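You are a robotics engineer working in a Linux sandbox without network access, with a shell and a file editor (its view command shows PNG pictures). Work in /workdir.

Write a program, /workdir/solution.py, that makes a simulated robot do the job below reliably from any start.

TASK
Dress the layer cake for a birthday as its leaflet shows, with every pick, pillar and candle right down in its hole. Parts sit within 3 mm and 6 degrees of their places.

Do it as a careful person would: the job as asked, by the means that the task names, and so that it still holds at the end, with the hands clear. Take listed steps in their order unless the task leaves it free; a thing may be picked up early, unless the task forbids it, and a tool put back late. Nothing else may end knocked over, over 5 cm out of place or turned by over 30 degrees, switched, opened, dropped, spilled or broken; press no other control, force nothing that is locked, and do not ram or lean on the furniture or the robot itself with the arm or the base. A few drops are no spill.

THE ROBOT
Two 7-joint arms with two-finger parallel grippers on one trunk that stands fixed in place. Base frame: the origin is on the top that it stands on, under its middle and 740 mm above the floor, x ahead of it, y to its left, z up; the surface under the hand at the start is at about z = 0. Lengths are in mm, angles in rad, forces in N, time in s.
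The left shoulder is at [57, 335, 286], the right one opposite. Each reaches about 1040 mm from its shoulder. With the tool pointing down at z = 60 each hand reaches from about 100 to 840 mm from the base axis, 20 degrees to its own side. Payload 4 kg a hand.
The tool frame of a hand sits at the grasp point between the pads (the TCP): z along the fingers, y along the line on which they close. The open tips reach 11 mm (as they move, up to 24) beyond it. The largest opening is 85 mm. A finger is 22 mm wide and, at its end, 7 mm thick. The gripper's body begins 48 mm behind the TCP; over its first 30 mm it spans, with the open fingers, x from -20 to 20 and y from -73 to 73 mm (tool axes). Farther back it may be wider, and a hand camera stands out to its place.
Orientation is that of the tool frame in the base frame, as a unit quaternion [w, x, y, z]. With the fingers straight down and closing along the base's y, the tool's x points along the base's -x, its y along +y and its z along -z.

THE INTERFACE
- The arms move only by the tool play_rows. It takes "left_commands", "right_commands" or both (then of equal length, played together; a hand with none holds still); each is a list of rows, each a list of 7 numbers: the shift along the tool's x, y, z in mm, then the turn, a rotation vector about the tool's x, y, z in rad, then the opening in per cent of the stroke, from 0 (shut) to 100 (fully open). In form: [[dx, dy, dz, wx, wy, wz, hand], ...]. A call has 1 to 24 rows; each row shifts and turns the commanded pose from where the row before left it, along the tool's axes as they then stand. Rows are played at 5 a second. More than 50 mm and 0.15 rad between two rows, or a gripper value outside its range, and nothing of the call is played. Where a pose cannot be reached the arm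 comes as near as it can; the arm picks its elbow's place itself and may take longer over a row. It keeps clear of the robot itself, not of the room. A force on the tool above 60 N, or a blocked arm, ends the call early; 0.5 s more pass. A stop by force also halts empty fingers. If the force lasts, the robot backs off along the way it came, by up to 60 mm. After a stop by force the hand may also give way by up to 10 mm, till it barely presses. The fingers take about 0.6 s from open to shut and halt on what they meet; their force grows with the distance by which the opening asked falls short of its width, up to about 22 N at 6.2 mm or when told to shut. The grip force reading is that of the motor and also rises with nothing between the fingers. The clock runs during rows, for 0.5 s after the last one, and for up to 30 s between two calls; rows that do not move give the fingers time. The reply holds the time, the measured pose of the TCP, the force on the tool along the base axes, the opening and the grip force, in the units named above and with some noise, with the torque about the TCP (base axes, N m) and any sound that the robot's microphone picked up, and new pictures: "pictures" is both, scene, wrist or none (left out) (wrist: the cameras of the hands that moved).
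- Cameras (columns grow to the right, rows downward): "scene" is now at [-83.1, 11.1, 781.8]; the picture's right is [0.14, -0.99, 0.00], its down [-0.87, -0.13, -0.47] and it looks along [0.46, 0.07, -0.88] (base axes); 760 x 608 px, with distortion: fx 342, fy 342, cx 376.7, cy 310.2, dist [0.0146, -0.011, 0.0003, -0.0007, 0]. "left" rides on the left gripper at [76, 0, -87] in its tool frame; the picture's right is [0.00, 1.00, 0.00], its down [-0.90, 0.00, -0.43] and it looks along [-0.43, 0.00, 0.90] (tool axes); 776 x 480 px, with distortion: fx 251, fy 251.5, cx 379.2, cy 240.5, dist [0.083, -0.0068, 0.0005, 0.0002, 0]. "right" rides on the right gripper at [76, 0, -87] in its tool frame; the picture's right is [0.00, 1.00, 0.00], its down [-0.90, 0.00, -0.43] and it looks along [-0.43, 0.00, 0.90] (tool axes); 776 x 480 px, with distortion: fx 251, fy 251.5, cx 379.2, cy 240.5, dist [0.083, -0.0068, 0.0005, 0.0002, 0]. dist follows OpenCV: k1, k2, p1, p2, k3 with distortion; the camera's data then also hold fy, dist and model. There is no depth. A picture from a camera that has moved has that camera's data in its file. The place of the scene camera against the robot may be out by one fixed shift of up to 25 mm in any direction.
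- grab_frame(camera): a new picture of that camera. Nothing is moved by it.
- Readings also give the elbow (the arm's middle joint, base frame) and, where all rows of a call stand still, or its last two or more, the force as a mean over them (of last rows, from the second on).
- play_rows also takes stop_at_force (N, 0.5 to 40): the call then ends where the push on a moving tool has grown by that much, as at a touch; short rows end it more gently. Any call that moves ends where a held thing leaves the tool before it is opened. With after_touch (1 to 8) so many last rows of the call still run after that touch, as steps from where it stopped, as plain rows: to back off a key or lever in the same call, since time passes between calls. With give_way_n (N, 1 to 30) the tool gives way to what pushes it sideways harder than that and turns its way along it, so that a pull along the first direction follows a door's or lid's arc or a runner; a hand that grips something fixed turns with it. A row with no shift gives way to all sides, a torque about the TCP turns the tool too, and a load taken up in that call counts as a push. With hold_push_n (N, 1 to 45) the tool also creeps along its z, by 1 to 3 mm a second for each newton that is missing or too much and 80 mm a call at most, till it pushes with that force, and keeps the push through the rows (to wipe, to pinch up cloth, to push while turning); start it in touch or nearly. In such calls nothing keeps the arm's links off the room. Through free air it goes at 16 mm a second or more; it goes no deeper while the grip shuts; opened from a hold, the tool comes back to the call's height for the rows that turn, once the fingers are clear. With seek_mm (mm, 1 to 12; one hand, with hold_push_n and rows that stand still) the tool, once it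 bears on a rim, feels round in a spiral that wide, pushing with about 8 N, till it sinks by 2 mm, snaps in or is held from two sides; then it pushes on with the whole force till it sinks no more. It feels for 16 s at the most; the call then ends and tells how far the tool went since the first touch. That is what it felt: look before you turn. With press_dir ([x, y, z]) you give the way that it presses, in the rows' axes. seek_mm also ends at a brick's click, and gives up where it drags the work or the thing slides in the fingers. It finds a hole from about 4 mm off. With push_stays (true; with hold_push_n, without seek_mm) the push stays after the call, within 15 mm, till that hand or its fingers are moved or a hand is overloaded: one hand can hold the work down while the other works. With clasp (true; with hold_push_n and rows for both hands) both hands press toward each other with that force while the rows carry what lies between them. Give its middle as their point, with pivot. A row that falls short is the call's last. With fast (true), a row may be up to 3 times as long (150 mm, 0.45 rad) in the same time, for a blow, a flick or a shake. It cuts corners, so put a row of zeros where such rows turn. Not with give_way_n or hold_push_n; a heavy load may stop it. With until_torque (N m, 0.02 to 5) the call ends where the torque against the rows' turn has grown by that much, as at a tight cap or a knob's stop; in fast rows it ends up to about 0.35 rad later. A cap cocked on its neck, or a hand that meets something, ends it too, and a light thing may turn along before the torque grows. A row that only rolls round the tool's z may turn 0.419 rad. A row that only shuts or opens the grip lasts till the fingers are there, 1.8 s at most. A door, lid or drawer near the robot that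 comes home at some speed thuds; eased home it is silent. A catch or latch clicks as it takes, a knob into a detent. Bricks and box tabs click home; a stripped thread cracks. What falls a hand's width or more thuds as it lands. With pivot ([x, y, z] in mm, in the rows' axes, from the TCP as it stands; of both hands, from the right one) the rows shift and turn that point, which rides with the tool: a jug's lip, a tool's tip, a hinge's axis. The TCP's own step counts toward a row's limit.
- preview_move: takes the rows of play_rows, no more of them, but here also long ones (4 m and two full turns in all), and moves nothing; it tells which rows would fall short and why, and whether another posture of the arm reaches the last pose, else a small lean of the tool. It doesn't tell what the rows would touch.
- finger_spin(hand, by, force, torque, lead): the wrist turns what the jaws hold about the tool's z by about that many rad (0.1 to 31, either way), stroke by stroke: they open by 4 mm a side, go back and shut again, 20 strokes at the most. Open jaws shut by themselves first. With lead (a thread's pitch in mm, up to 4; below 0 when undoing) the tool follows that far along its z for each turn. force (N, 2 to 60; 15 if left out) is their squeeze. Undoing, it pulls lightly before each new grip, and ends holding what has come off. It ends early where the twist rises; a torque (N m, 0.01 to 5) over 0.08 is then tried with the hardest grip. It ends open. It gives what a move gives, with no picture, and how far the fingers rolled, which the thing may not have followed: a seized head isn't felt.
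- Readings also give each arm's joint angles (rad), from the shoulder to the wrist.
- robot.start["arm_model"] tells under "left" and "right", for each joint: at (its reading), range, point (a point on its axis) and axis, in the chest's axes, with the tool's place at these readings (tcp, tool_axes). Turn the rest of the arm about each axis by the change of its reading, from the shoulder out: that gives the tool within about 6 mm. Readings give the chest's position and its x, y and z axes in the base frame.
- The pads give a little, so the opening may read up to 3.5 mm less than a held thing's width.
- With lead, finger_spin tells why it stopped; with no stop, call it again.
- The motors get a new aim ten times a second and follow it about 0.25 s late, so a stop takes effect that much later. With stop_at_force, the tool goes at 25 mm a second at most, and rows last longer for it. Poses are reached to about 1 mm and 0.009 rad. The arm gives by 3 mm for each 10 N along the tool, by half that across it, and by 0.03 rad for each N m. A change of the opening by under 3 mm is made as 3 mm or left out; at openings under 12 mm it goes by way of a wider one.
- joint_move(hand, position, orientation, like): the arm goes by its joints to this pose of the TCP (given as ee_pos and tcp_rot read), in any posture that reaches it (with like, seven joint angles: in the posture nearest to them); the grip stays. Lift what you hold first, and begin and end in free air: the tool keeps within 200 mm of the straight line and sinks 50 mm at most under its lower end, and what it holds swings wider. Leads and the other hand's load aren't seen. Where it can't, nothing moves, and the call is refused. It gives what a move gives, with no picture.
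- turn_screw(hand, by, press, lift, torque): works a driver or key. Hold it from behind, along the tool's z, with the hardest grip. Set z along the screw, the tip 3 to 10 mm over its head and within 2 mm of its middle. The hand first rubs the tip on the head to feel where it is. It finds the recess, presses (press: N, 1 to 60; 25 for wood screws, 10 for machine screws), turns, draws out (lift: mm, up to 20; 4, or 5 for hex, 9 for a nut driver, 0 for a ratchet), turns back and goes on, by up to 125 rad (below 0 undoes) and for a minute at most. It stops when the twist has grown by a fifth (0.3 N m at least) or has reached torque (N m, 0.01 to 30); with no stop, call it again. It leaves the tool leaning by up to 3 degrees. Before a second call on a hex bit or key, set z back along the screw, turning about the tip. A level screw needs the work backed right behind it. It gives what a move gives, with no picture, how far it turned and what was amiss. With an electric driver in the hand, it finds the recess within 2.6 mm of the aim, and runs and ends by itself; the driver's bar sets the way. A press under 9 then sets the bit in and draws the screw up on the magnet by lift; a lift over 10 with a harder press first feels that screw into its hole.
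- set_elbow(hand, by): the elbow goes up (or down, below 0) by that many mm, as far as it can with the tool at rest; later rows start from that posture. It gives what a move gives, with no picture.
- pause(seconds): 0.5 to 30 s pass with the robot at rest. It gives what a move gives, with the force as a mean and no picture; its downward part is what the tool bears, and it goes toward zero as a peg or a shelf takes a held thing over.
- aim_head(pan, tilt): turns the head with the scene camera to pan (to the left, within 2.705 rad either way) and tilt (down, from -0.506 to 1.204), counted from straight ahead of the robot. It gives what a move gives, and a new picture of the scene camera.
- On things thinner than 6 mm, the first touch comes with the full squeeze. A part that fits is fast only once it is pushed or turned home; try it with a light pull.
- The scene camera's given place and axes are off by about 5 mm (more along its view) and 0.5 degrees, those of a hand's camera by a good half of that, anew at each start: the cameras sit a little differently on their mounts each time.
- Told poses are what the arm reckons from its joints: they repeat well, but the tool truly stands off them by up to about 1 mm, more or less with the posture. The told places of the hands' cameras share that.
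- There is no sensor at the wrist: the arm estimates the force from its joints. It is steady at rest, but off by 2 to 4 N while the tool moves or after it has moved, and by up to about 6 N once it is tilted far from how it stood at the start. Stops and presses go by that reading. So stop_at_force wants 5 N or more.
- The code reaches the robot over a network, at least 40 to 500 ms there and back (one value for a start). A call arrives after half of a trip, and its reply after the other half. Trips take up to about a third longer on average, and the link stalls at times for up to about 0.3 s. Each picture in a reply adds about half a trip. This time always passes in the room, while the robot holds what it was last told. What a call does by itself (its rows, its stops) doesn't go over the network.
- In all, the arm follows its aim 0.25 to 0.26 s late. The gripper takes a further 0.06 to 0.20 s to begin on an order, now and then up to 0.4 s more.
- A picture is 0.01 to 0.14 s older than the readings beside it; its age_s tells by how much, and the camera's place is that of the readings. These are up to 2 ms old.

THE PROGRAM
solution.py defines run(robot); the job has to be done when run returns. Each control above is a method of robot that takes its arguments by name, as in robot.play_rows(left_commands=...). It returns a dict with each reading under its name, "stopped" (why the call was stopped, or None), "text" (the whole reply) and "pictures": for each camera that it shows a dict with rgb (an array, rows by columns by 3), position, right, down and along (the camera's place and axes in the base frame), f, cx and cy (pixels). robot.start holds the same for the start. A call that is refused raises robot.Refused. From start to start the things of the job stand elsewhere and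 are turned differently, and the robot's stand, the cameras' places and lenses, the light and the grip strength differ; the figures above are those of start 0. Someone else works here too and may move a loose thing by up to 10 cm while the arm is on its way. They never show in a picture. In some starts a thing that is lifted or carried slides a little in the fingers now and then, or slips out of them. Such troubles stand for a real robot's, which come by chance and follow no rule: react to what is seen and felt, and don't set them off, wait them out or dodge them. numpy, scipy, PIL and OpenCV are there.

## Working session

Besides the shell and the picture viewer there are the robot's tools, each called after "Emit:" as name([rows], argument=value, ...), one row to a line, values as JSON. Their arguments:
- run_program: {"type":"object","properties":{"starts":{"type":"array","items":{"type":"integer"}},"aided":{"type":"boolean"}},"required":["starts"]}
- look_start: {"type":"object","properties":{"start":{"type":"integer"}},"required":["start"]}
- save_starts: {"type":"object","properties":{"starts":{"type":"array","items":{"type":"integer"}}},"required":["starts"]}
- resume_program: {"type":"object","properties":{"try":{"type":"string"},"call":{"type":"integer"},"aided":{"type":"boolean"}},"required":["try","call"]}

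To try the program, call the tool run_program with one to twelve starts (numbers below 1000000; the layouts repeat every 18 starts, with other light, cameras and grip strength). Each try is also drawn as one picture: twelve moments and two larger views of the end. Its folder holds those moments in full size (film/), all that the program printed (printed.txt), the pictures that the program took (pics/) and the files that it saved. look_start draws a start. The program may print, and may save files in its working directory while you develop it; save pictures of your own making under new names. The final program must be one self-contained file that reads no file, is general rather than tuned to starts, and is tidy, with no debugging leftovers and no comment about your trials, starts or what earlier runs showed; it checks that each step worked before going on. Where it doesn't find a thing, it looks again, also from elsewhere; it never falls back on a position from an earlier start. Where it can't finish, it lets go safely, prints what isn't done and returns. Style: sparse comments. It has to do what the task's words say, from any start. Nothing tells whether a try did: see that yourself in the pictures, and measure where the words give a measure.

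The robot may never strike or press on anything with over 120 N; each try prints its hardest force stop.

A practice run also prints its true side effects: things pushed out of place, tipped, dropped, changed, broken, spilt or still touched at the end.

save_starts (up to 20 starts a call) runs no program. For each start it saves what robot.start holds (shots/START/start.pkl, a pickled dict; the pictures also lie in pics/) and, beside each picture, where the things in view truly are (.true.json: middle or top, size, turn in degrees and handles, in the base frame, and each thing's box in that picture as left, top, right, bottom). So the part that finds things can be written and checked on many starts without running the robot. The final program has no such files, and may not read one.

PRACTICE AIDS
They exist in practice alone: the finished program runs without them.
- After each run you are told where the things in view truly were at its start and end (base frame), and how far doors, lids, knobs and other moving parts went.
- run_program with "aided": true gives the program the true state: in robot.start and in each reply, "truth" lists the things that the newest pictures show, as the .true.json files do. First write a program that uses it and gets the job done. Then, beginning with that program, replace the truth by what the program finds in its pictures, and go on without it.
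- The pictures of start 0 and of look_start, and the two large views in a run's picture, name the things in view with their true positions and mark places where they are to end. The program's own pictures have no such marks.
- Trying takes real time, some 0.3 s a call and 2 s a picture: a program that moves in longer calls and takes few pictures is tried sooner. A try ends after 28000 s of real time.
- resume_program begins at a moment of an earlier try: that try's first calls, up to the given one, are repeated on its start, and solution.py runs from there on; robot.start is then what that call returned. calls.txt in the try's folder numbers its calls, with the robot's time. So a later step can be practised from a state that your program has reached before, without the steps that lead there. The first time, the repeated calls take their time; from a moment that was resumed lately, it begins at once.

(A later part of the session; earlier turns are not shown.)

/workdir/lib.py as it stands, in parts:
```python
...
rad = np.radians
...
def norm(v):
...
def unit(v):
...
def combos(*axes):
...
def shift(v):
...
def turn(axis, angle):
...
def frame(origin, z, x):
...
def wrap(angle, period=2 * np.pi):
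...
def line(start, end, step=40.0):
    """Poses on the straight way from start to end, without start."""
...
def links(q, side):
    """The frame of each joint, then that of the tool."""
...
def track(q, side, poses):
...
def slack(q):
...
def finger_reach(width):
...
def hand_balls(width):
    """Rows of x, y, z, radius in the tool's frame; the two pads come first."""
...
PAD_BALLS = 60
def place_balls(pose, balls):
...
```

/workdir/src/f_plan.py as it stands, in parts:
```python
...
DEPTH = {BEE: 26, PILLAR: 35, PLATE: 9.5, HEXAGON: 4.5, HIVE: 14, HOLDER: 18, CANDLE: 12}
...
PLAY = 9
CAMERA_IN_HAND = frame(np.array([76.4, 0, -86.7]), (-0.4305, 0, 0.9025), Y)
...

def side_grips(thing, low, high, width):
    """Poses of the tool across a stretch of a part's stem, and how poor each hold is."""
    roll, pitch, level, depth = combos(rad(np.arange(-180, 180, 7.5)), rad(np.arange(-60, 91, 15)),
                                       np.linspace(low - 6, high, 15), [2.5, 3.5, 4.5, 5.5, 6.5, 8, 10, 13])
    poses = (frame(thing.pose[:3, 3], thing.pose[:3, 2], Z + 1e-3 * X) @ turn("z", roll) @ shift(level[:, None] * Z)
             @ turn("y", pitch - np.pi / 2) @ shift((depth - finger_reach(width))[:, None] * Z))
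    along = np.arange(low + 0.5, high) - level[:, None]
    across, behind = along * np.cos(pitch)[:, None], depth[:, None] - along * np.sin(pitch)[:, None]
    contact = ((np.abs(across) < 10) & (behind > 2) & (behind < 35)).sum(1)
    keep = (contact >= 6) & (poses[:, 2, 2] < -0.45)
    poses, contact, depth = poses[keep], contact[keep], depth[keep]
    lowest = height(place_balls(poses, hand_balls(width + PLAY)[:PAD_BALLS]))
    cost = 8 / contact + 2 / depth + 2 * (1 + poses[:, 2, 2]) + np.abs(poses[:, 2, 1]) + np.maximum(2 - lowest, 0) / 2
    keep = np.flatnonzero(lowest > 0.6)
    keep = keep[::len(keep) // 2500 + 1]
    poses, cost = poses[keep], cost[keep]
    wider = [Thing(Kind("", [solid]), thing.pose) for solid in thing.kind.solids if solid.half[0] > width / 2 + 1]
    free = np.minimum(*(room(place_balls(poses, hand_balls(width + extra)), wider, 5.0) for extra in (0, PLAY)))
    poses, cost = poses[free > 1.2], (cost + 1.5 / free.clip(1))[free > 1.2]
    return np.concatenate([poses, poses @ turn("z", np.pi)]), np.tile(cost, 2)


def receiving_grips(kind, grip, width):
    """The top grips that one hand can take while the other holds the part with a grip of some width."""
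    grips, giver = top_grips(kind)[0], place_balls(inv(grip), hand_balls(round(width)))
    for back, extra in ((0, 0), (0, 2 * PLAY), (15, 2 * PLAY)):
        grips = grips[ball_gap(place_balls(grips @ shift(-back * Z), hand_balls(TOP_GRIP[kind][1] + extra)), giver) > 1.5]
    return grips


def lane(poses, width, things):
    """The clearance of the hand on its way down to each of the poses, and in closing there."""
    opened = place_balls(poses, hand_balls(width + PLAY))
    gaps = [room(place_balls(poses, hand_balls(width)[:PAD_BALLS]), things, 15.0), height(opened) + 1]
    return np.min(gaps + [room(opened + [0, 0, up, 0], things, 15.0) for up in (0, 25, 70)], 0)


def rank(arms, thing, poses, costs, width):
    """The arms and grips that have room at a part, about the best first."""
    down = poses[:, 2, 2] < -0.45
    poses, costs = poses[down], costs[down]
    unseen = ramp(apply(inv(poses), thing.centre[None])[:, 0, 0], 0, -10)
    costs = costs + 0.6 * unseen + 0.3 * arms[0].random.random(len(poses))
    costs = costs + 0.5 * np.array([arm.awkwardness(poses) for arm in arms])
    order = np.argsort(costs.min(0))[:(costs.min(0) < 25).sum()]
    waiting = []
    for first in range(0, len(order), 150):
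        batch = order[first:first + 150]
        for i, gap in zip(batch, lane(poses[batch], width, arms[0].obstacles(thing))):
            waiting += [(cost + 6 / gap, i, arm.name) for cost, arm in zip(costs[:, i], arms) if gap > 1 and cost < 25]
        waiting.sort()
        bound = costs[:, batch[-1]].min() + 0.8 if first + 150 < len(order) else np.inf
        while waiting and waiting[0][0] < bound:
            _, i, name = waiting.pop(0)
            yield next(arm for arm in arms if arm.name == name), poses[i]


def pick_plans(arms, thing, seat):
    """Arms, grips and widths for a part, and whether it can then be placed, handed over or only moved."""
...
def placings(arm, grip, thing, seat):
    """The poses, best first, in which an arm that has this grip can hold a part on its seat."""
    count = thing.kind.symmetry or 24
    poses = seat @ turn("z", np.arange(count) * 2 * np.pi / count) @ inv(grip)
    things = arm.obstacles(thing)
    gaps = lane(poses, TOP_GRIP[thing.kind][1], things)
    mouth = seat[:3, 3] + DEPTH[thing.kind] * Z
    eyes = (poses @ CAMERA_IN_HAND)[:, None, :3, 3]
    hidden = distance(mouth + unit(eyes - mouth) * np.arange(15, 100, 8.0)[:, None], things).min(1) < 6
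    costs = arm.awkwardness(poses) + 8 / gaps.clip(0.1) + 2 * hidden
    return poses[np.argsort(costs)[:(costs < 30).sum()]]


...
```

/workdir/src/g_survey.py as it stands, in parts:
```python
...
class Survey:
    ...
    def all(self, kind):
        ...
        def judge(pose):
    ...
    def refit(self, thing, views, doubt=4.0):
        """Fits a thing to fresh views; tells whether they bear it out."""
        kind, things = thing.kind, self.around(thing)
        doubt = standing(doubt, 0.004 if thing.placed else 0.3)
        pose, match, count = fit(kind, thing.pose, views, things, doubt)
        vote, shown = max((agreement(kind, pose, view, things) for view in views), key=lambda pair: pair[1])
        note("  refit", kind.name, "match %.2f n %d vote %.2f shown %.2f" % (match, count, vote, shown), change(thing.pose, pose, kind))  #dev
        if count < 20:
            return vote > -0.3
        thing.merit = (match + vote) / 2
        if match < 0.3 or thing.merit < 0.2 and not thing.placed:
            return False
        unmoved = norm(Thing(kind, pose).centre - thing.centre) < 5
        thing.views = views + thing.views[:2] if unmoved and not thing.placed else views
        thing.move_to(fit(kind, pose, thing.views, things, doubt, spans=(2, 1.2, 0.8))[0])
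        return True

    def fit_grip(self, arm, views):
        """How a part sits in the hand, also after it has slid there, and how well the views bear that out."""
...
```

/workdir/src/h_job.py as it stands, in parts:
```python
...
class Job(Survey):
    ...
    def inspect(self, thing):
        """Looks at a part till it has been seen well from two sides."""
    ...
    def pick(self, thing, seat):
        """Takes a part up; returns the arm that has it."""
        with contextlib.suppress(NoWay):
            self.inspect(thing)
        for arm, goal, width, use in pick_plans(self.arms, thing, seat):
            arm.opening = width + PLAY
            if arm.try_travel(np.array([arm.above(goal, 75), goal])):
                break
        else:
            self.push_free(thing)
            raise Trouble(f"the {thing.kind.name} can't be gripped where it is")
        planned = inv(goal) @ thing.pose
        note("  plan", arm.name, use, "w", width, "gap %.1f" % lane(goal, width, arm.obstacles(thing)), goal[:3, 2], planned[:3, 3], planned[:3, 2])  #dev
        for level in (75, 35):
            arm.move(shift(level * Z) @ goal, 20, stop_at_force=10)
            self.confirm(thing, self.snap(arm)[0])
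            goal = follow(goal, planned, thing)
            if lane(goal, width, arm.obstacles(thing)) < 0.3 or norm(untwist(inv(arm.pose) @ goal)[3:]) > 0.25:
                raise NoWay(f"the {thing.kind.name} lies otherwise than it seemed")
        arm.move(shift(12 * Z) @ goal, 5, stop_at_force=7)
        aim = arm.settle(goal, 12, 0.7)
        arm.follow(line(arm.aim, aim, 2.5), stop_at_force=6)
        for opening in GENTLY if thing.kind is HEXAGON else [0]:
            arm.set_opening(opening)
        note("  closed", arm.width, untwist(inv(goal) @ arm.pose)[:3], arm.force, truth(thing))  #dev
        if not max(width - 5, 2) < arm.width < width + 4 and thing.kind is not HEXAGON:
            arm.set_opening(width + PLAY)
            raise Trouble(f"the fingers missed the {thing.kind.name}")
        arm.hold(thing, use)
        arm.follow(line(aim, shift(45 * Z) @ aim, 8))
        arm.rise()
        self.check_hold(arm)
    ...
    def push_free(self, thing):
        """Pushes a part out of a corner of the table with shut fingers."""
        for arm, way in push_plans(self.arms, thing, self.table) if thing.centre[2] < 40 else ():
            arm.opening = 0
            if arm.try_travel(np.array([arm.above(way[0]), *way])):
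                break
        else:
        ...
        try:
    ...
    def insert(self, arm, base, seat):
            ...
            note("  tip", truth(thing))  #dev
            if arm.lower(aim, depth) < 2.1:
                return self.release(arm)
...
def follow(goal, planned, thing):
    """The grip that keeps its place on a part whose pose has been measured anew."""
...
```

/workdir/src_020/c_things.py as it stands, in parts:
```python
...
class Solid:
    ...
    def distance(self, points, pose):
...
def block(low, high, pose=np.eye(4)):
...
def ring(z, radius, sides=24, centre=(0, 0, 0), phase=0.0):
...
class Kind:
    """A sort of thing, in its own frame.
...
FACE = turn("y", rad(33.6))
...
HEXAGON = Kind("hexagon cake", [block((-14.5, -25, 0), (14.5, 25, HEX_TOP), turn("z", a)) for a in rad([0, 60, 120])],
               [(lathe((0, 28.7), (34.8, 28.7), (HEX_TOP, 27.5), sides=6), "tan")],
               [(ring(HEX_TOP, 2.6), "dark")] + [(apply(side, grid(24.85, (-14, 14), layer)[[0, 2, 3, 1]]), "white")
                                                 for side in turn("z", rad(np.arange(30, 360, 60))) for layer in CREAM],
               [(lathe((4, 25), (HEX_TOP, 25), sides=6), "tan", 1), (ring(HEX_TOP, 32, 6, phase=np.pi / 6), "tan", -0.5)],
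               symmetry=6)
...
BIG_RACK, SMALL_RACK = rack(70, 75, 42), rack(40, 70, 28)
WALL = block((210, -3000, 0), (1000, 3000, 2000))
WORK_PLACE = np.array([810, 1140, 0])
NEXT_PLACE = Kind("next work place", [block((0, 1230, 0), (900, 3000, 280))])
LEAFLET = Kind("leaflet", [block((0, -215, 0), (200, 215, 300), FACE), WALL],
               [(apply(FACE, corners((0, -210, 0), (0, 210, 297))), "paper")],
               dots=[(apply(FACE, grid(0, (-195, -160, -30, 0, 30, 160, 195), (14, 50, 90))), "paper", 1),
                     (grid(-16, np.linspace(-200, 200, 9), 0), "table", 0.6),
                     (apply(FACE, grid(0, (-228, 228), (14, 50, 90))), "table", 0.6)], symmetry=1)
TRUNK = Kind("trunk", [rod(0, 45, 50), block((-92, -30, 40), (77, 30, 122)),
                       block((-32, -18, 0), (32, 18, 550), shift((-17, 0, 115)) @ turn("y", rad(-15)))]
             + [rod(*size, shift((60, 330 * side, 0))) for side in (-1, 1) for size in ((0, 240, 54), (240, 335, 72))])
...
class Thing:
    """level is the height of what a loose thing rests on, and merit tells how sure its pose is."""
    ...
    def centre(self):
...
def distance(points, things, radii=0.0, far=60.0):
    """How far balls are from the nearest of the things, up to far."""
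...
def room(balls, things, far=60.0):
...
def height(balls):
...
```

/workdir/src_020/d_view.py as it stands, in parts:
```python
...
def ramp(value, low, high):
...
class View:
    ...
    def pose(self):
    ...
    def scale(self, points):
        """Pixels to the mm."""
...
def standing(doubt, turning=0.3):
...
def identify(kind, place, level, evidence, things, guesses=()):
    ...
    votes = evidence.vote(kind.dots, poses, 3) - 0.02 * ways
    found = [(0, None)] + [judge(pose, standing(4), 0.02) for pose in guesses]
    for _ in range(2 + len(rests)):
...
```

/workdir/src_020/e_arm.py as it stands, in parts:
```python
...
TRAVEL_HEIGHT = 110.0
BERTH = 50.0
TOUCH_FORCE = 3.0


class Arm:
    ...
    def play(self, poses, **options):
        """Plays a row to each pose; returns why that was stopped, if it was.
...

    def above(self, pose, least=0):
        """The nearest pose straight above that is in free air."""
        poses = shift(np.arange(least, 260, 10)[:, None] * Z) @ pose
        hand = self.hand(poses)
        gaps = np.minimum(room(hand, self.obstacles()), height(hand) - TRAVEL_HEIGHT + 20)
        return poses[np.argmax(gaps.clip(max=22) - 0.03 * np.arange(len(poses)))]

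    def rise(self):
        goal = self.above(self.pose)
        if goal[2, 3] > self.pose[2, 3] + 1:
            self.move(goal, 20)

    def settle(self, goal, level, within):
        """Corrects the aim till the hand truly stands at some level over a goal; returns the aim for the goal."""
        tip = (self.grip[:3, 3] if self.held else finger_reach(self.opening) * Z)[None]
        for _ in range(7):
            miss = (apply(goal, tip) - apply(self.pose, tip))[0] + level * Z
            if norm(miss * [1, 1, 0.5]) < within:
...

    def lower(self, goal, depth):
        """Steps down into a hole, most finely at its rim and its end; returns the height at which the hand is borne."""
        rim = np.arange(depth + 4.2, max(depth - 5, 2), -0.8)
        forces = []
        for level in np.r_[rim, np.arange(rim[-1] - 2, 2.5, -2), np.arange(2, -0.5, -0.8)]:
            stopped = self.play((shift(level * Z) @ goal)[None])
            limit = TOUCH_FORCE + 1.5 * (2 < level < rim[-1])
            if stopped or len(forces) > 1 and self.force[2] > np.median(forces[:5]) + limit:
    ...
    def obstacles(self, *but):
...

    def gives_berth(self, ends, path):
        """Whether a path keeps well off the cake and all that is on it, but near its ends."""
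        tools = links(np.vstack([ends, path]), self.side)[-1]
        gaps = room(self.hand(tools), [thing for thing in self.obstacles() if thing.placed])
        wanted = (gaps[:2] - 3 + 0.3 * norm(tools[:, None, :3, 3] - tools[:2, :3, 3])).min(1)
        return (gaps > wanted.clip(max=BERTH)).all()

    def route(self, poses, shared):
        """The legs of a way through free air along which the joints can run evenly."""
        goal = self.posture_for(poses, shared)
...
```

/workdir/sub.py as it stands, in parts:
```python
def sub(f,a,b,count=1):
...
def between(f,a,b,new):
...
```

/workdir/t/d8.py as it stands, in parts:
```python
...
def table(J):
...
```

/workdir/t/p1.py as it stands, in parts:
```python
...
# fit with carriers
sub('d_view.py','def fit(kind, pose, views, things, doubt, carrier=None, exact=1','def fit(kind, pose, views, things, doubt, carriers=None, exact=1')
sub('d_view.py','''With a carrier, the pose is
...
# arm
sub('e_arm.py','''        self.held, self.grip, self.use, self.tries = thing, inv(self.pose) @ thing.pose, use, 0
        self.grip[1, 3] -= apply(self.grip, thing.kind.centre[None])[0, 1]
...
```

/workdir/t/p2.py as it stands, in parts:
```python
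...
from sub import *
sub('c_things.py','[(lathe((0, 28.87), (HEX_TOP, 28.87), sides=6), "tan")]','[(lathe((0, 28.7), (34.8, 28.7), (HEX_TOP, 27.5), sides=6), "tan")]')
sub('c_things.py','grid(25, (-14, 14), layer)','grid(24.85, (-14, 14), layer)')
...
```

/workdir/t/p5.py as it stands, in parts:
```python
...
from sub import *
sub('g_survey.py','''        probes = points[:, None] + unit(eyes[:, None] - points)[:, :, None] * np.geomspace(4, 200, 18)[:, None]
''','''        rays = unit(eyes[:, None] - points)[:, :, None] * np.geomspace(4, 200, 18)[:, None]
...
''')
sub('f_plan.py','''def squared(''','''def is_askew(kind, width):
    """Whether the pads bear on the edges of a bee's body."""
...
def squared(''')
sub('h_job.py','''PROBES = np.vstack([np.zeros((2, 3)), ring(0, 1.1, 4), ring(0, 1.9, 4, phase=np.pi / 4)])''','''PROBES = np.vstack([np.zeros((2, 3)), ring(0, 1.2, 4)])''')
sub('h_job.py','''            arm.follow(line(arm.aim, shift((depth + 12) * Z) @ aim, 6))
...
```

View /workdir/v/a.png

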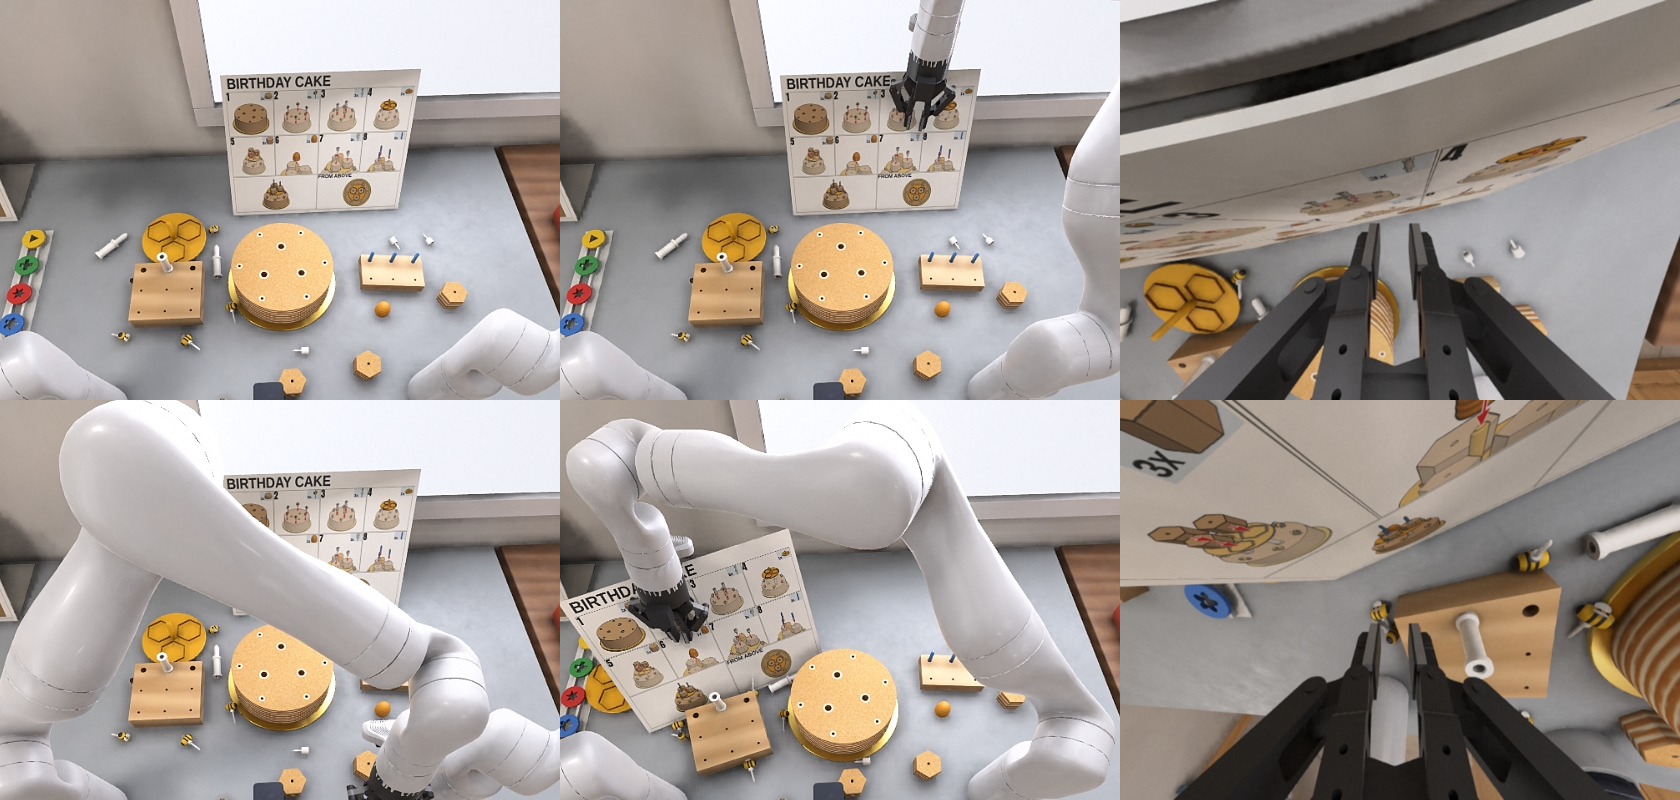

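```bash
cd /workdir && awk '$1>=712 && $1<=830' runs/020_start10/log.txt | grep -v 'rack\|cake ' | sed -E 's/ +/ /g' | cut -c1-190 | head -40; python hv.py 020 10 w45 191,275,22 105-108 110-112 114-117 156-158 224
```

```text
 712 414 105 == bee at [190.5 274.7 22. ] yaw -106 tilt 180 TRUE [0.5 0.3 1. ] yaw 71.0 tilt 180
 725 418 106 refit bee match 0.83 n 39 vote 0.56 shown 1.00 d [-0.3 0.7 -0. ] [ 0. 0. -2.]
 729 420 107 refit bee match 0.70 n 32 vote 0.29 shown 1.00 d [ 0.2 -0.7 -0. ] [-0. -0. -2.5]
 729 420 107 anew bee [190. 275. 22.] 0.50 -> 0.47 d [-0.1 -0. -0. ] [ 0. 0. -0.]
 734 422 107 plan right hand over w 4 gap 4.2 [-0. 0. -1.] [-0. 0. 3.4] [-0. 0. 1.]
 742 424 108 refit bee match 0.72 n 28 vote 0.22 shown 0.96 d [ 0.4 0.5 -0. ] [-0. -0. -0.2]
 742 424 108 anew bee [191. 275. 22.] 0.47 -> 0.36 d [-0.9 -0. 0. ] [-0. 0. 10.9]
 746 426 109 refit bee match 0.66 n 34 vote 0.11 shown 0.88 d [ 1.1 -0.1 -0. ] [ 0. 0. -12.4]
 746 426 109 anew bee [191. 275. 22.] 0.38 -> 0.36 d [-13.3 -3. -16.2] [ 126.9 -18.9 -103.5]
 746 426 109 !! the bee lies otherwise than it seemed
 754 429 110 == bee at [177.4 272. 5.8] yaw 93 tilt 79 TRUE [13.6 3. 17.2] yaw 71.0 tilt 180
 760 431 111 refit bee match 0.22 n 53 vote -0.21 shown 1.00 d [-0.4 1.3 0. ] [ 0. -0. -0.8]
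 760 431 111 anew bee [177. 272. 6.] 0.00 -> 0.54 d [12.9 3.4 16.2] [-128.9 15.1 105.3]
 773 437 112 refit bee match 0.68 n 34 vote 0.13 shown 1.00 d [ 0.1 -0.7 -0. ] [-0. -0. -1.8]
 773 437 112 anew bee [190. 275. 22.] 0.41 -> 0.44 d [-0.1 0.6 -0. ] [-0. -0. -0.4]
 778 439 112 plan right hand over w 4 gap 4.8 [ 0. -0. -1.] [0. 0. 4.4] [-0. -0. 1.]
 787 441 113 refit bee match 0.69 n 28 vote 0.03 shown 0.96 d [ 0.3 -0.3 -0. ] [-0. -0. -1.1]
 787 441 113 anew bee [190. 275. 22.] 0.36 -> 0.34 d [ 13.4 -4.6 -14. ] [30. 84.9 1.2]
 787 441 113 !! the bee lies otherwise than it seemed
 794 444 114 == bee at [203.9 270.5 8. ] yaw -109 tilt 90 TRUE [-12.9 4.5 15. ] yaw 71.0 tilt 180
 801 447 115 refit bee match 0.56 n 34 vote -0.01 shown 0.64 d [-0.2 1.1 -0. ] [-0. -0. 2.4]
 801 447 115 anew bee [204. 272. 8.] 0.28 -> 0.52 d [-13.2 3.7 14. ] [-26.4 -86.1 -1.3]
 808 450 116 refit bee match 0.68 n 35 vote 0.13 shown 1.00 d [-0.1 -0.6 -0. ] [-0. -0. -1.]
 808 450 116 anew bee [190. 275. 22.] 0.41 -> 0.48 d [ 0.1 0.4 -0. ] [-0. 0. -0.5]
 812 452 116 plan right hand over w 4 gap 4.7 [-0. -0. -1.] [ 0. -0. 4.4] [-0. -0. 1.]
 820 454 117 refit bee match 0.71 n 28 vote 0.23 shown 0.96 d [-0. -0.3 -0. ] [ 0. 0. -0.8]
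 820 454 117 anew bee [190. 275. 22.] 0.47 -> 0.35 d [ 0. -0. -0.] [0. 0. 0.4]
 824 456 118 refit bee match 0.57 n 36 vote -0.04 shown 0.79 d [ 0.3 0.2 -0. ] [ 0. -0. -1.3]
 824 456 118 anew bee [191. 275. 22.] 0.27 -> 0.27 d [ 11.6 -13.8 -14. ] [ 55.7 72. -26.4]
 824 456 118 lost bee [190.8 275.1 22. ]
 824 456 118 !! the bee is not where it was
```

View /workdir/v/a.png

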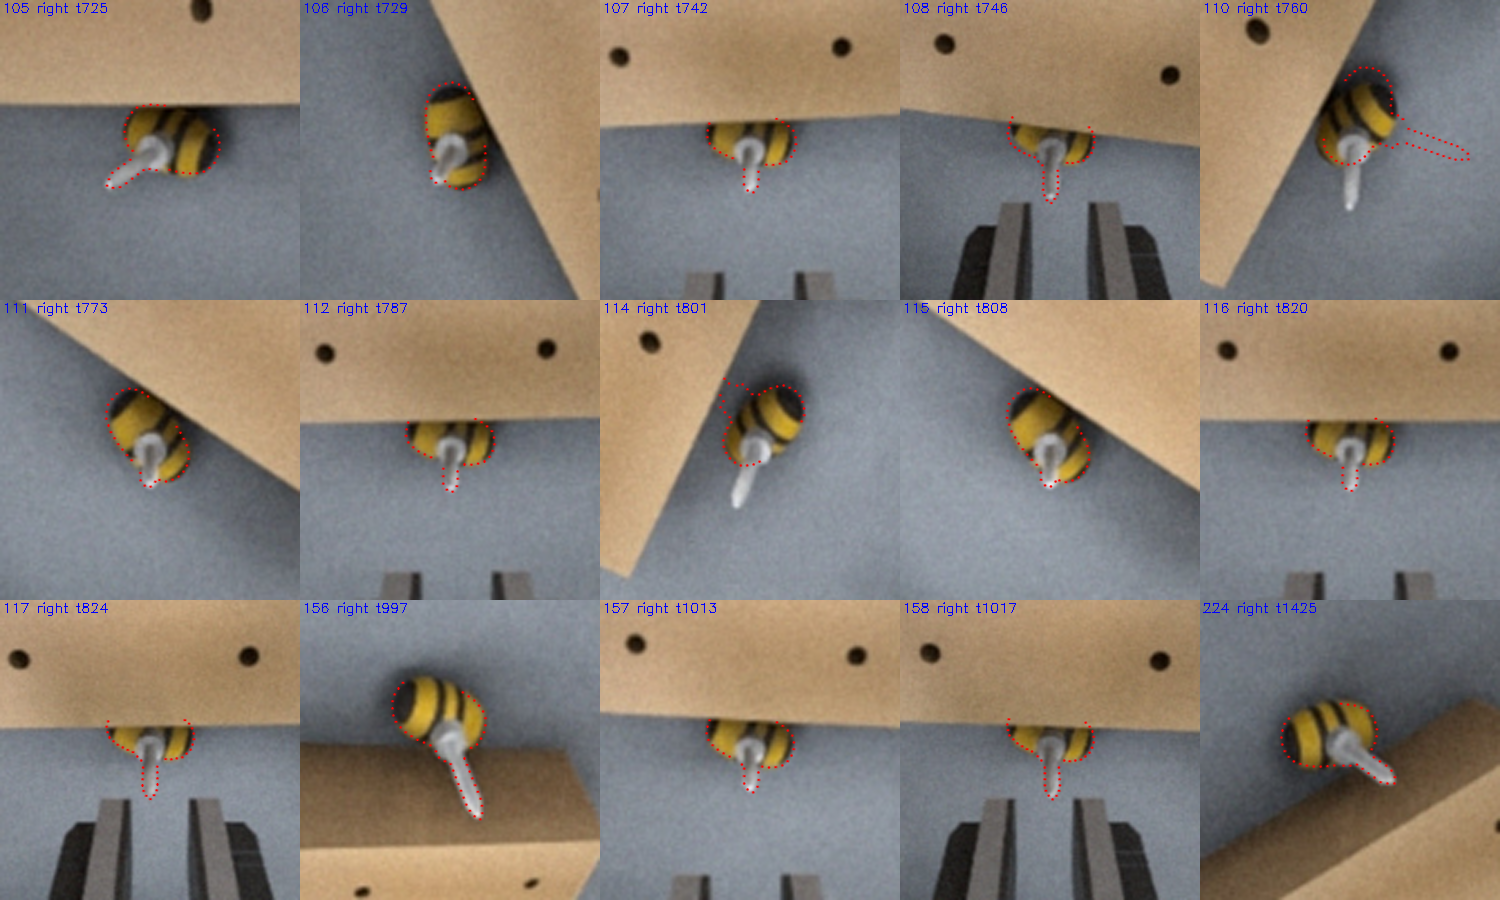

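```bash
cd /workdir && awk '$1>=2137' runs/020_start8/log.txt | grep -E '==|!!|STOP|GONE|SOUND|lost|GAVE|REFUSED|push|taken|closed' | sed -E 's/ +/ /g' | cut -c1-170 | head -30; echo; awk '$1>=2165 && $1<=2212' runs/020_start8/log.txt | sed -E 's/ +/ /g' | cut -c1-170; echo; awk '$1>=527 && $1<=584' runs/020_start8/log.txt | grep -v refit | sed -E 's/ +/ /g' | cut -c1-170;  echo; awk '$1>=2470 && $1<=2505' runs/020_start11/log.txt | grep -v refit | sed -E 's/ +/ /g' | cut -c1-170; cat dry.py | head -40
```

```text
2137 1295 323 == holder at [ 407.8 -127.9 7.6] yaw -123 tilt 90 TRUE [-0.8 0.9 0.4] yaw -18.0 tilt 90
2165 1311 326 closed 4.1 [-0.1 -0. -0.2] [0.6 0.1 2.1] at [ 407. -126.5 7.6] yaw -106 tilt 90 TRUE [ 1. -0.5 0.4] yaw -18.0 tilt 90
2183 1321 330 taken 15.1 [ 0.1 1.2 -0.2] [-1.1 -1.1 1.1] at [ 435. -199.8 182.6] yaw -133 tilt 78 TRUE [ 1. -0.2 -0.6] yaw 21.0 tilt 78
2189 1324 330 REFUSED joint_move it found no way there; nothing moved
2189 1324 330 REFUSED joint_move it found no way there; nothing moved
2189 1324 330 REFUSED joint_move it found no way there; nothing moved
2211 1332 333 !! the holder has slid in the fingers
2261 1375 340 == holder at [ 302.3 -114. 7.6] yaw 59 tilt 90 TRUE [-0.3 1. -0.6] yaw -21.0 tilt 90
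2276 1378 340 push left [ 0.1 -0. -1. ] [-59.4 -59.4 0. ]
2291 1384 341 !! the holder can't be gripped where it is
2300 1390 344 == holder at [ 251.9 -159.8 7.6] yaw -109 tilt 90 TRUE [ 0.1 0.8 -0.6] yaw -9.0 tilt 90
2328 1404 348 closed 3.5 [-0.8 0.4 0.3] [0.3 0.4 1.8] at [ 252.2 -158.6 7.6] yaw -125 tilt 90 TRUE [-0.2 -0.4 -0.6] yaw -10.0 tilt 90
2345 1414 352 taken 15.9 [ 0.9 -1.9 -0.1] [-1.3 -0.1 0. ] at [ 463.3 -172.8 184.7] yaw -86 tilt 46 TRUE [ 0.7 -0.2 1.3] yaw 41.0 tilt 48
2395 1455 360 == candle at [ 373.8 -231.1 35.5] yaw 0 tilt 0 TRUE [ 7.2 -19.9 0.5] yaw -74.0 tilt 0
2405 1458 361 lost candle [ 373.8 -231.1 35.5]
2405 1458 361 !! the candle is not where it was
2415 1464 364 lost candle [ 373.4 -129.1 35.5]
2415 1464 364 == candle at [ 381. -251.7 35.5] yaw 0 tilt 0 TRUE [-0. 0.7 0.5] yaw -74.0 tilt 0
2437 1476 367 closed 8.1 [-0.7 -0.1 -0.1] [-0.3 0.3 1. ] at [ 379.9 -252.6 35.5] yaw -2 tilt 0 TRUE [1.1 0.6 0.5] yaw -74.0 tilt 0
2479 1511 373 == candle at [ 366.1 -204. 35.5] yaw 1 tilt 0 TRUE [1.9 1. 0.5] yaw -74.0 tilt 0
2497 1521 375 closed 8.1 [-0. 0.3 0.1] [-0.5 -0.2 0.8] at [ 367. -204.6 35.5] yaw 1 tilt 0 TRUE [1. 1.6 0.5] yaw -74.0 tilt 0
2543 1557 381 == candle at [ 373.8 -180.8 35.5] yaw 0 tilt 0 TRUE [-19.8 25.8 0.5] yaw -74.0 tilt 0
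2547 1559 382 lost candle [ 373.8 -180.8 35.5]
2547 1559 382 !! the candle is not where it was
2572 1570 387 == candle at [ 354.5 -155.8 35.5] yaw -0 tilt 0 TRUE [-0.5 0.8 0.5] yaw -74.0 tilt 0
2602 1584 390 closed 8.1 [-0.7 -0.2 0.3] [-1.3 -0.1 1.4] at [ 352.6 -155.8 35.5] yaw 5 tilt 0 TRUE [1.4 0.8 0.5] yaw -74.0 tilt 0

2165 1311 326 closed 4.1 [-0.1 -0. -0.2] [0.6 0.1 2.1] at [ 407. -126.5 7.6] yaw -106 tilt 90 TRUE [ 1. -0.5 0.4] yaw -18.0 tilt 90
2174 1316 328 grip holder match 0.51 (0.53) n 121 d [ 0.6 0.2 -0.4] [ 1.3 1.4 -0.4] w 4.1
2178 1318 330 grip holder match 0.51 (0.53) n 131 d [-0.2 0.1 -0.2] [ 0.8 -0.2 -0.9] w 4.1
2181 1320 330 settle 1 [ 0.1 -0.5 0.3]
2183 1321 330 taken 15.1 [ 0.1 1.2 -0.2] [-1.1 -1.1 1.1] at [ 435. -199.8 182.6] yaw -133 tilt 78 TRUE [ 1. -0.2 -0.6] yaw 21.0 tilt 78
2189 1324 330 REFUSED joint_move it found no way there; nothing moved
2189 1324 330 REFUSED joint_move it found no way there; nothing moved
2189 1324 330 REFUSED joint_move it found no way there; nothing moved
2202 1328 331 refit hexagon cake match 0.67 n 57 vote 0.50 shown 1.00 d [ 2.1 -1.5 0. ] [-0. 0. -0.]
2211 1332 333 refit hexagon cake match 0.57 n 45 vote 0.42 shown 0.83 d [-0.1 0.3 -0. ] [-0. -0. -0.]
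2211 1332 333 side off [ 0.9 -0. -1.2]
2211 1332 333 grip holder match 0.62 (0.66) n 86 d [ 0.6 -0.1 0.1] [ 1. -1.1 -0.5] w 15.1
2211 1332 333 !! the holder has slid in the fingers

 527 286 94 closed 4.1 [0.2 0. 0.4] [-0.6 0.5 2.5] at [511.3 183.2 22. ] yaw -91 tilt 180 TRUE [ 0.7 -0.2 1. ] yaw -92.0 tilt 180
 544 292 96 grip bee match 0.52 (0.54) n 61 d [ 0.3 -0.6 -4.3] [-0.2 3.1 0.5] w 4.1
 548 294 98 grip bee match 0.49 (0.44) n 58 d [ 2.4 -0.1 -2.1] [ 0.8 -6.9 -2.4] w 4.1
 551 296 98 settle 1 [-0. -0.5 -0.6]
 553 297 98 taken 15.9 [-2.2 -0.7 0.4] [-2.5 -2.1 3.8] at [428.3 199.7 228.2] yaw -162 tilt 84 TRUE [ 2.7 -4.7 0.8] yaw -166.0 tilt 85
 583 307 101 side off [-0. 0.5 -0.8]
 583 307 101 grip bee match 0.67 (0.52) n 67 d [-2. 0.4 -7.5] [-0.1 -4.4 -0. ] w 15.7
 583 307 101 !! the bee has slid in the fingers

2475 1482 343 grip holder match 0.68 (0.71) n 124 d [-0.1 -0.3 0.2] [-1.8 1.6 -0.7] w 4.0
2478 1484 345 grip holder match 0.68 (0.70) n 133 d [-0. -0.3 0.2] [-0. 0.6 -0.8] w 4.0
2481 1485 345 settle 0 [0.3 0.6 0.2]
2482 1486 345 taken 15.1 [-0.4 -2.2 2.5] [ 0.7 0.1 -0.6] at [430.4 -23.3 211.6] yaw 123 tilt 47 TRUE [0.6 0.3 1.4] yaw -169.0 tilt 49
2501 1494 348 side off [-0.6 -0.1 -0.5]
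2501 1494 348 grip holder match 0.49 (0.51) n 114 d [-0.3 -0.3 -2. ] [-0.7 1. 1.1] w 14.8
2504 1496 350 side off [-0.5 -0.3 -0.7]
2504 1496 350 grip holder match 0.49 (0.51) n 116 d [ 0.5 -0.3 -0.2] [-1. 1.1 -0.5] w 14.8
2504 1496 350 !! the holder has slid in the fingers
import lib,fake,time,sys
from ds import *
def surveyed_state(run,n):
    L=[l for l in open(f'/workdir/runs/{run}_start{n}/log.txt') if 'SURVEYED' in l][0]
    return load2(run,n,upto=int(L.split()[2])-1,first=int(L.split()[2])-1)
def dry(S,n,steps=None,verbose=False):
    F=fake.Fake(n%18); J=Job(F); J.things[:]=S.things; J.cake,J.leaflet=S.cake,S.leaflet; J.cake.placed=True
    c=J.all(NEXT_PLACE)[0].pose[:3,3]; fixed=[J.things[0],J.leaflet]
    J.table=Floor(0,lambda p:(distance(p+12*Z,fixed)>-6)&(norm(p)<850)&((p>c+12)&(p<c+WORK_PLACE))[...,:2].all(-1))
    for k in J.cameras: vars(J.cameras[k]).update(vars(S.cameras[k]))
    rep=F.rep
    def rep2():
        o=rep(); o['pictures']=dict(o['pictures'])
        for a in J.arms:
            T=links(F.q[a.name],a.side)[-1]@CAMERA_IN_HAND; o['pictures'][a.name]=dict(o['pictures'][a.name],position=T[:3,3],along=T[:3,2],right=T[:3,0])
            if F.w[a.name]<1: o[a.name+'_gripper_width']=a.width if a.held else a.before-(18 if a.other.held else 9)
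            else: a.before=round(F.w[a.name])
        return o
    F.rep=rep2
    lib.fit=lambda kind,pose,*a,**k:(pose,.8,100); lib.agreement=lambda *a:(.8,1); J.track_cake=lambda v:False
    J.search=lambda *a:None; J.lose=lambda t:None
    Arm.lower=lambda s,goal,d: (s.play(line(s.aim,goal,10)),0)[1]; lib.misplacement=lambda *a:0
    log=[]; lib.note=lambda *a: (log.append(' '.join(map(str,a))), verbose and log[-1][:6] in('== bee','  plan') +('',) and print(log[-1][:150]), log[-1][:2]=='!!' and print(log[-1]))
    for kind,bearer,poses in steps or STEPS:
        for base in J.all(bearer):
            for seat in poses:
                t,c=F.t,time.process_time()
                try: J.insist(lambda:J.mount(kind,base,seat),5)
                except Trouble as e: print('FAIL %s %s'%(kind.name,e))
                if verbose: print('   %s t %.0f cpu %.1f'%(kind.name,F.t-t,time.process_time()-c),F.n)
    J.insist(J.finish,2); print(n,'end',round(F.t),[a.pose[:3,3].round() for a in J.arms],'cpu',round(time.process_time()))
    return log,F
if __name__=='__main__':
    n=int(sys.argv[2]); dry(surveyed_state(sys.argv[1],n),n,verbose=len(sys.argv)>3)
```

```bash
cd /workdir && python - <<'EOF'
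from sub import *
sub('c_things.py','WALL = block((210, -3000, 0)','WALL = block((160, -3000, 0)')
sub('c_things.py','block((0, -215, 0), (200, 215, 300), FACE)','block((0, -220, 0), (200, 220, 308), FACE)')
between('e_arm.py','    def above(','    def settle(','''    def above(self, pose, least=0):
        """The nearest pose straight above that is in free air."""
        poses = shift(np.arange(least, 260, 10)[:, None] * Z) @ pose
        hand, things = self.hand(poses), [thing for thing in self.obstacles() if thing.kind is not TRUNK]
        gaps = np.minimum(room(hand, things), height(hand) - TRAVEL_HEIGHT + 20)
        return poses[np.argmax(gaps.clip(max=22) - 0.03 * np.arange(len(poses)))]

    def rise(self):
        """Goes straight up into free air, or as far as the joints allow."""
        poses = line(self.pose, self.above(self.pose), 20)
        in_reach = slack(track(self.q, self.side, poses)) > min(0.1, slack(self.q) - 0.05)
        poses = poses[np.logical_and.accumulate(in_reach)]
        if len(poses) and poses[-1, 2, 3] > self.pose[2, 3] + 1:
            self.follow(poses)

''')
sub('e_arm.py','''    def settle(self, goal, level, within):''','''    def settle(self, goal, level, within, steps=7):''')
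sub('e_arm.py','for _ in range(7):\n            miss','for _ in range(steps):\n            miss')
sub('e_arm.py','''    def lower(self, goal, depth):
        """Steps down into a hole, most finely at its rim and its end; returns the height at which the hand is borne."""
        rim = np.arange(depth + 4.2, max(depth - 5, 2), -0.8)
        forces = []
        for level in np.r_[rim, np.arange(rim[-1] - 2, 2.5, -2), np.arange(2, -0.5, -0.8)]:
            stopped = self.play((shift(level * Z) @ goal)[None])
''','''    def lower(self, goal, depth, wiggle):
        """Steps down into a hole, most finely at its rim and its end; returns the height at which the hand is borne.

        With wiggle, each step just under the rim is a small circle."""
        rim = np.arange(depth + 4.2, max(depth - 5, 2), -0.8)
        forces = []
        for level in np.r_[rim, np.arange(rim[-1] - 2, 2.5, -2), np.arange(2, -0.5, -0.8)]:
            circle = ring(level, WIGGLE, 8)[:8 * (wiggle and rim[-1] <= level < depth)]
            stopped = self.play(shift(np.vstack([circle, level * Z])) @ goal)
''')
sub('e_arm.py','TOUCH_FORCE = 3.0\n','TOUCH_FORCE = 3.0\nWIGGLE = 1.7\n')
between('e_arm.py','    def gives_berth(','    def route(','''    def gives_berth(self, ends, path):
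        """Whether a path keeps off all things, and well off the cake and the leaflet, but near its ends."""
        tools = links(np.vstack([ends, path]), self.side)[-1]
        hand, away = self.hand(tools), norm(tools[:, None, :3, 3] - tools[:2, :3, 3])
        shunned = [thing for thing in self.obstacles() if thing.placed or thing.kind is LEAFLET]
        return all((gaps > (gaps[:2] - 3 + 0.3 * away).min(1).clip(max=most)).all()
                   for gaps, most in ((room(hand, shunned), BERTH), (room(hand, self.obstacles()), 20)))

''')
between('f_plan.py','def side_grips(','def receiving_grips(','''def side_grips(thing, low, high, width):
    """Poses of the tool across a stretch of a part's stem, and how poor each hold is."""
    pitches = rad(np.arange(-60, 91, 15)) - wrap(np.arcsin(thing.pose[2, 2].clip(-1, 1)), rad(15))
    roll, pitch, level, depth = combos(rad(np.arange(-180, 180, 7.5)), pitches, np.linspace(low - 6, high, 15),
                                       np.r_[np.arange(2, 7.6, 0.5), 9, 11, 13])
    poses = (frame(thing.pose[:3, 3], thing.pose[:3, 2], Z + 1e-3 * X) @ turn("z", roll) @ shift(level[:, None] * Z)
             @ turn("y", pitch - np.pi / 2) @ shift((depth - finger_reach(width))[:, None] * Z))
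    along = np.arange(low + 0.5, high) - level[:, None]
    across, behind = along * np.cos(pitch)[:, None], depth[:, None] - along * np.sin(pitch)[:, None]
    contact = (((np.abs(across) < 10) & (behind < 35)) * ramp(behind, 1, 7)).sum(1)
    keep = (contact > 4) & (poses[:, 2, 2] < -0.45)
    poses, contact = poses[keep], contact[keep]
    lowest = height(place_balls(poses, hand_balls(width + PLAY)[:PAD_BALLS]))
    cost = 14 / contact + 2 * (1 + poses[:, 2, 2]) + np.abs(poses[:, 2, 1])
    keep = np.flatnonzero(lowest > 0.5)
    keep = keep[np.argsort(cost[keep] + 3 * np.random.default_rng(thing.failures).random(len(keep)))[:2500]]
    poses, cost = poses[keep], cost[keep]
    wider = [Thing(Kind("", [solid]), thing.pose) for solid in thing.kind.solids if solid.half[0] > width / 2 + 1]
    free = np.minimum(*(room(place_balls(poses, hand_balls(width + extra)), wider, 5.0) for extra in (0, PLAY)))
    poses, cost = poses[free > 1.2], (cost + 1.5 / free.clip(1))[free > 1.2]
    return np.concatenate([poses, poses @ turn("z", np.pi)]), np.tile(cost, 2)


''')
between('f_plan.py','def lane(','def rank(','''def lane(poses, width, things):
    """The clearance of the hand on its way down to each of the poses, and in closing there; the tips may graze the table."""
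    opened = place_balls(poses, hand_balls(width + PLAY))
    gaps = [room(place_balls(poses, hand_balls(width)[:PAD_BALLS]), things, 15.0), 15 * height(opened)]
    return np.min(gaps + [room(opened + [0, 0, up, 0], things, 15.0) for up in (0, 25, 70)], 0)


def is_hidden(point, poses, things):
    """Whether things stand between a point and the camera of a hand at each of the poses."""
    eyes = (poses @ CAMERA_IN_HAND)[:, None, :3, 3]
    return distance(point + unit(eyes - point) * np.arange(15, 100, 8.0)[:, None], things).min(1) < 6


''')
sub('f_plan.py','''    waiting = []
    for first''','''    things, waiting = arms[0].obstacles(thing), []
    for first''')
sub('f_plan.py','''        for i, gap in zip(batch, lane(poses[batch], width, arms[0].obstacles(thing))):
            waiting += [(cost + 6 / gap, i, arm.name) for cost, arm in zip(costs[:, i], arms) if gap > 1 and cost < 25]
''','''        hidden = is_hidden(thing.centre, shift(35 * Z) @ poses[batch], things)
        for i, gap, extra in zip(batch, lane(poses[batch], width, things), 0.5 * hidden):
            waiting += [(cost + extra + 6 / gap, i, arm.name) for cost, arm in zip(costs[:, i], arms) if gap > 1 and cost < 25]
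''')
sub('f_plan.py','''    mouth = seat[:3, 3] + DEPTH[thing.kind] * Z
    eyes = (poses @ CAMERA_IN_HAND)[:, None, :3, 3]
    hidden = distance(mouth + unit(eyes - mouth) * np.arange(15, 100, 8.0)[:, None], things).min(1) < 6
''','''    hidden = is_hidden(seat[:3, 3] + DEPTH[thing.kind] * Z, poses, things)
''')
sub('g_survey.py','''        thing.merit = (match + vote) / 2
        if match < 0.3 or thing.merit < 0.2 and not thing.placed:
            return False
        unmoved = norm(Thing(kind, pose).centre - thing.centre) < 5
''','''        unmoved = norm(Thing(kind, pose).centre - thing.centre) < 5
        familiar = unmoved and match > 0.5 and any(view.scale(thing.centre) > 0.9 for view in thing.views)
        thing.merit = max((match + vote) / 2, familiar * (thing.merit - 0.03))
        if match < 0.3 or thing.merit < 0.2 and not thing.placed:
            return False
''')
sub('d_view.py','judge(pose, standing(4), 0.02) for pose in guesses','judge(pose, standing(4), -0.03) for pose in guesses')
sub('h_job.py','''        """Takes a part up; returns the arm that has it."""
        with contextlib.suppress(NoWay):
            self.inspect(thing)
        for arm, goal, width, use in pick_plans(self.arms, thing, seat):
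''','''        """Takes a part up; returns the arm that has it. One that can't be had where it lies is pushed away."""
        with contextlib.suppress(NoWay):
            self.inspect(thing)
        stubborn = thing.level == 0 and thing.failures % 4 == 0
        for arm, goal, width, use in () if stubborn else pick_plans(self.arms, thing, seat):
''')
sub('h_job.py','''        arm.follow(line(arm.aim, aim, 2.5), stop_at_force=6)
        for opening in''','''        arm.follow(line(arm.aim, aim, 2.5), stop_at_force=6)
        arm.settle(goal, 0, 0.35, 2)
        for opening in''')
sub('h_job.py','if thing.centre[2] < 40 else ()','if thing.level == 0 else ()')
sub('h_job.py','arm.lower(aim, depth) < 2.1','arm.lower(aim, depth, kind is HEXAGON) < 2.1')
EOF
sed -i 's/Arm.lower=lambda s,goal,d:/Arm.lower=lambda s,goal,d,w:/' dry.py; python build.py; sed -n 1,60p fake.py; grep -n "def load2" -A12 ds.py
```

```text
import numpy as np,pickle
from scipy.spatial.transform import Rotation
import lib
class Fake:
    class Refused(Exception): pass
    def __init__(s,start=0):
        s.start=pickle.load(open(f'/workdir/shots/{start}/start.pkl','rb')); s.t=0; s.n={}
        s.q={k:np.array(s.start[k+'_joint angles']) for k in('left','right')}; s.w={'left':85,'right':85}
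    def rep(s):
        o=dict(stopped=None,time=s.t,text='',pictures=s.start['pictures'])
        for k,sd in(('left',1),('right',-1)):
            T=lib.links(s.q[k],sd)[-1]; o[k+'_ee_pos']=T[:3,3]; o[k+'_tcp_rot']=np.roll(Rotation.from_matrix(T[:3,:3]).as_quat(),1); o[k+'_joint angles']=s.q[k]; o[k+'_gripper_width']=s.w[k]; o[k+'_ft_force']=[0,0,0]
        return o
    def play_rows(s,left_commands=None,right_commands=None,**kw):
        for k,sd,rows in(('left',1,left_commands),('right',-1,right_commands)):
            if rows:
                T=lib.links(s.q[k],sd)[-1]
                for r in rows:
                    assert np.linalg.norm(r[:3])<=50 and np.linalg.norm(r[3:6])<=.15,r
                    T=T@lib.twist(np.array(r[:6])); s.q[k]=lib.pull(s.q[k],sd,T); s.w[k]=r[6]*.85
                s.t+=.5+.2*len(rows)
        s.n['rows']=s.n.get('rows',0)+1
        return s.rep()
    def joint_move(s,hand,position,orientation,like): s.t+=1+2.9*np.abs(s.q[hand]-like).max(); s.q[hand]=np.array(like); s.n['jm']=s.n.get('jm',0)+1; return s.rep()
    def pause(s,seconds): s.t+=seconds; return s.rep()
    def grab_frame(s,camera): s.n['pic']=s.n.get('pic',0)+1; return s.rep()
57:def load2(run,n,upto=None,fixed=False,first=0,cls=None):
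58-    """state at record upto (inclusive), with views first..upto"""
59-    D=stream(f'/workdir/runs/{run}_start{n}/views.pkl'); D=D[:None if upto is None else upto+1]; st=D[-1]
60-    S=(cls or Survey)(fake.Fake(n%18))
61-    for k,c in st['cams'].items(): vars(S.cameras[k]).update(c)
62-    S.views=[mkview(S,d) for d in D[first:]]
63-    S.things[:]=[]
64-    for k,p,pl in st['things']:
65-        if not fixed or k in('TRUNK','HEAD','CAKE','LEAFLET'): S.things.append(Thing(getattr(lib,k),p)); S.things[-1].placed=pl
66-    if S.all(CAKE): S.cake=S.all(CAKE)[0]; S.leaflet=S.all(LEAFLET)[0]
67-    for a,d in zip(S.arms,st['arms']):
68-        a.pose,a.q,a.width,a.grip=d['pose'],d['q'],d['width'],d['grip']; a.held=S.things[d['held']] if d['held'] is not None and not fixed else None
69-    S.D=D
```

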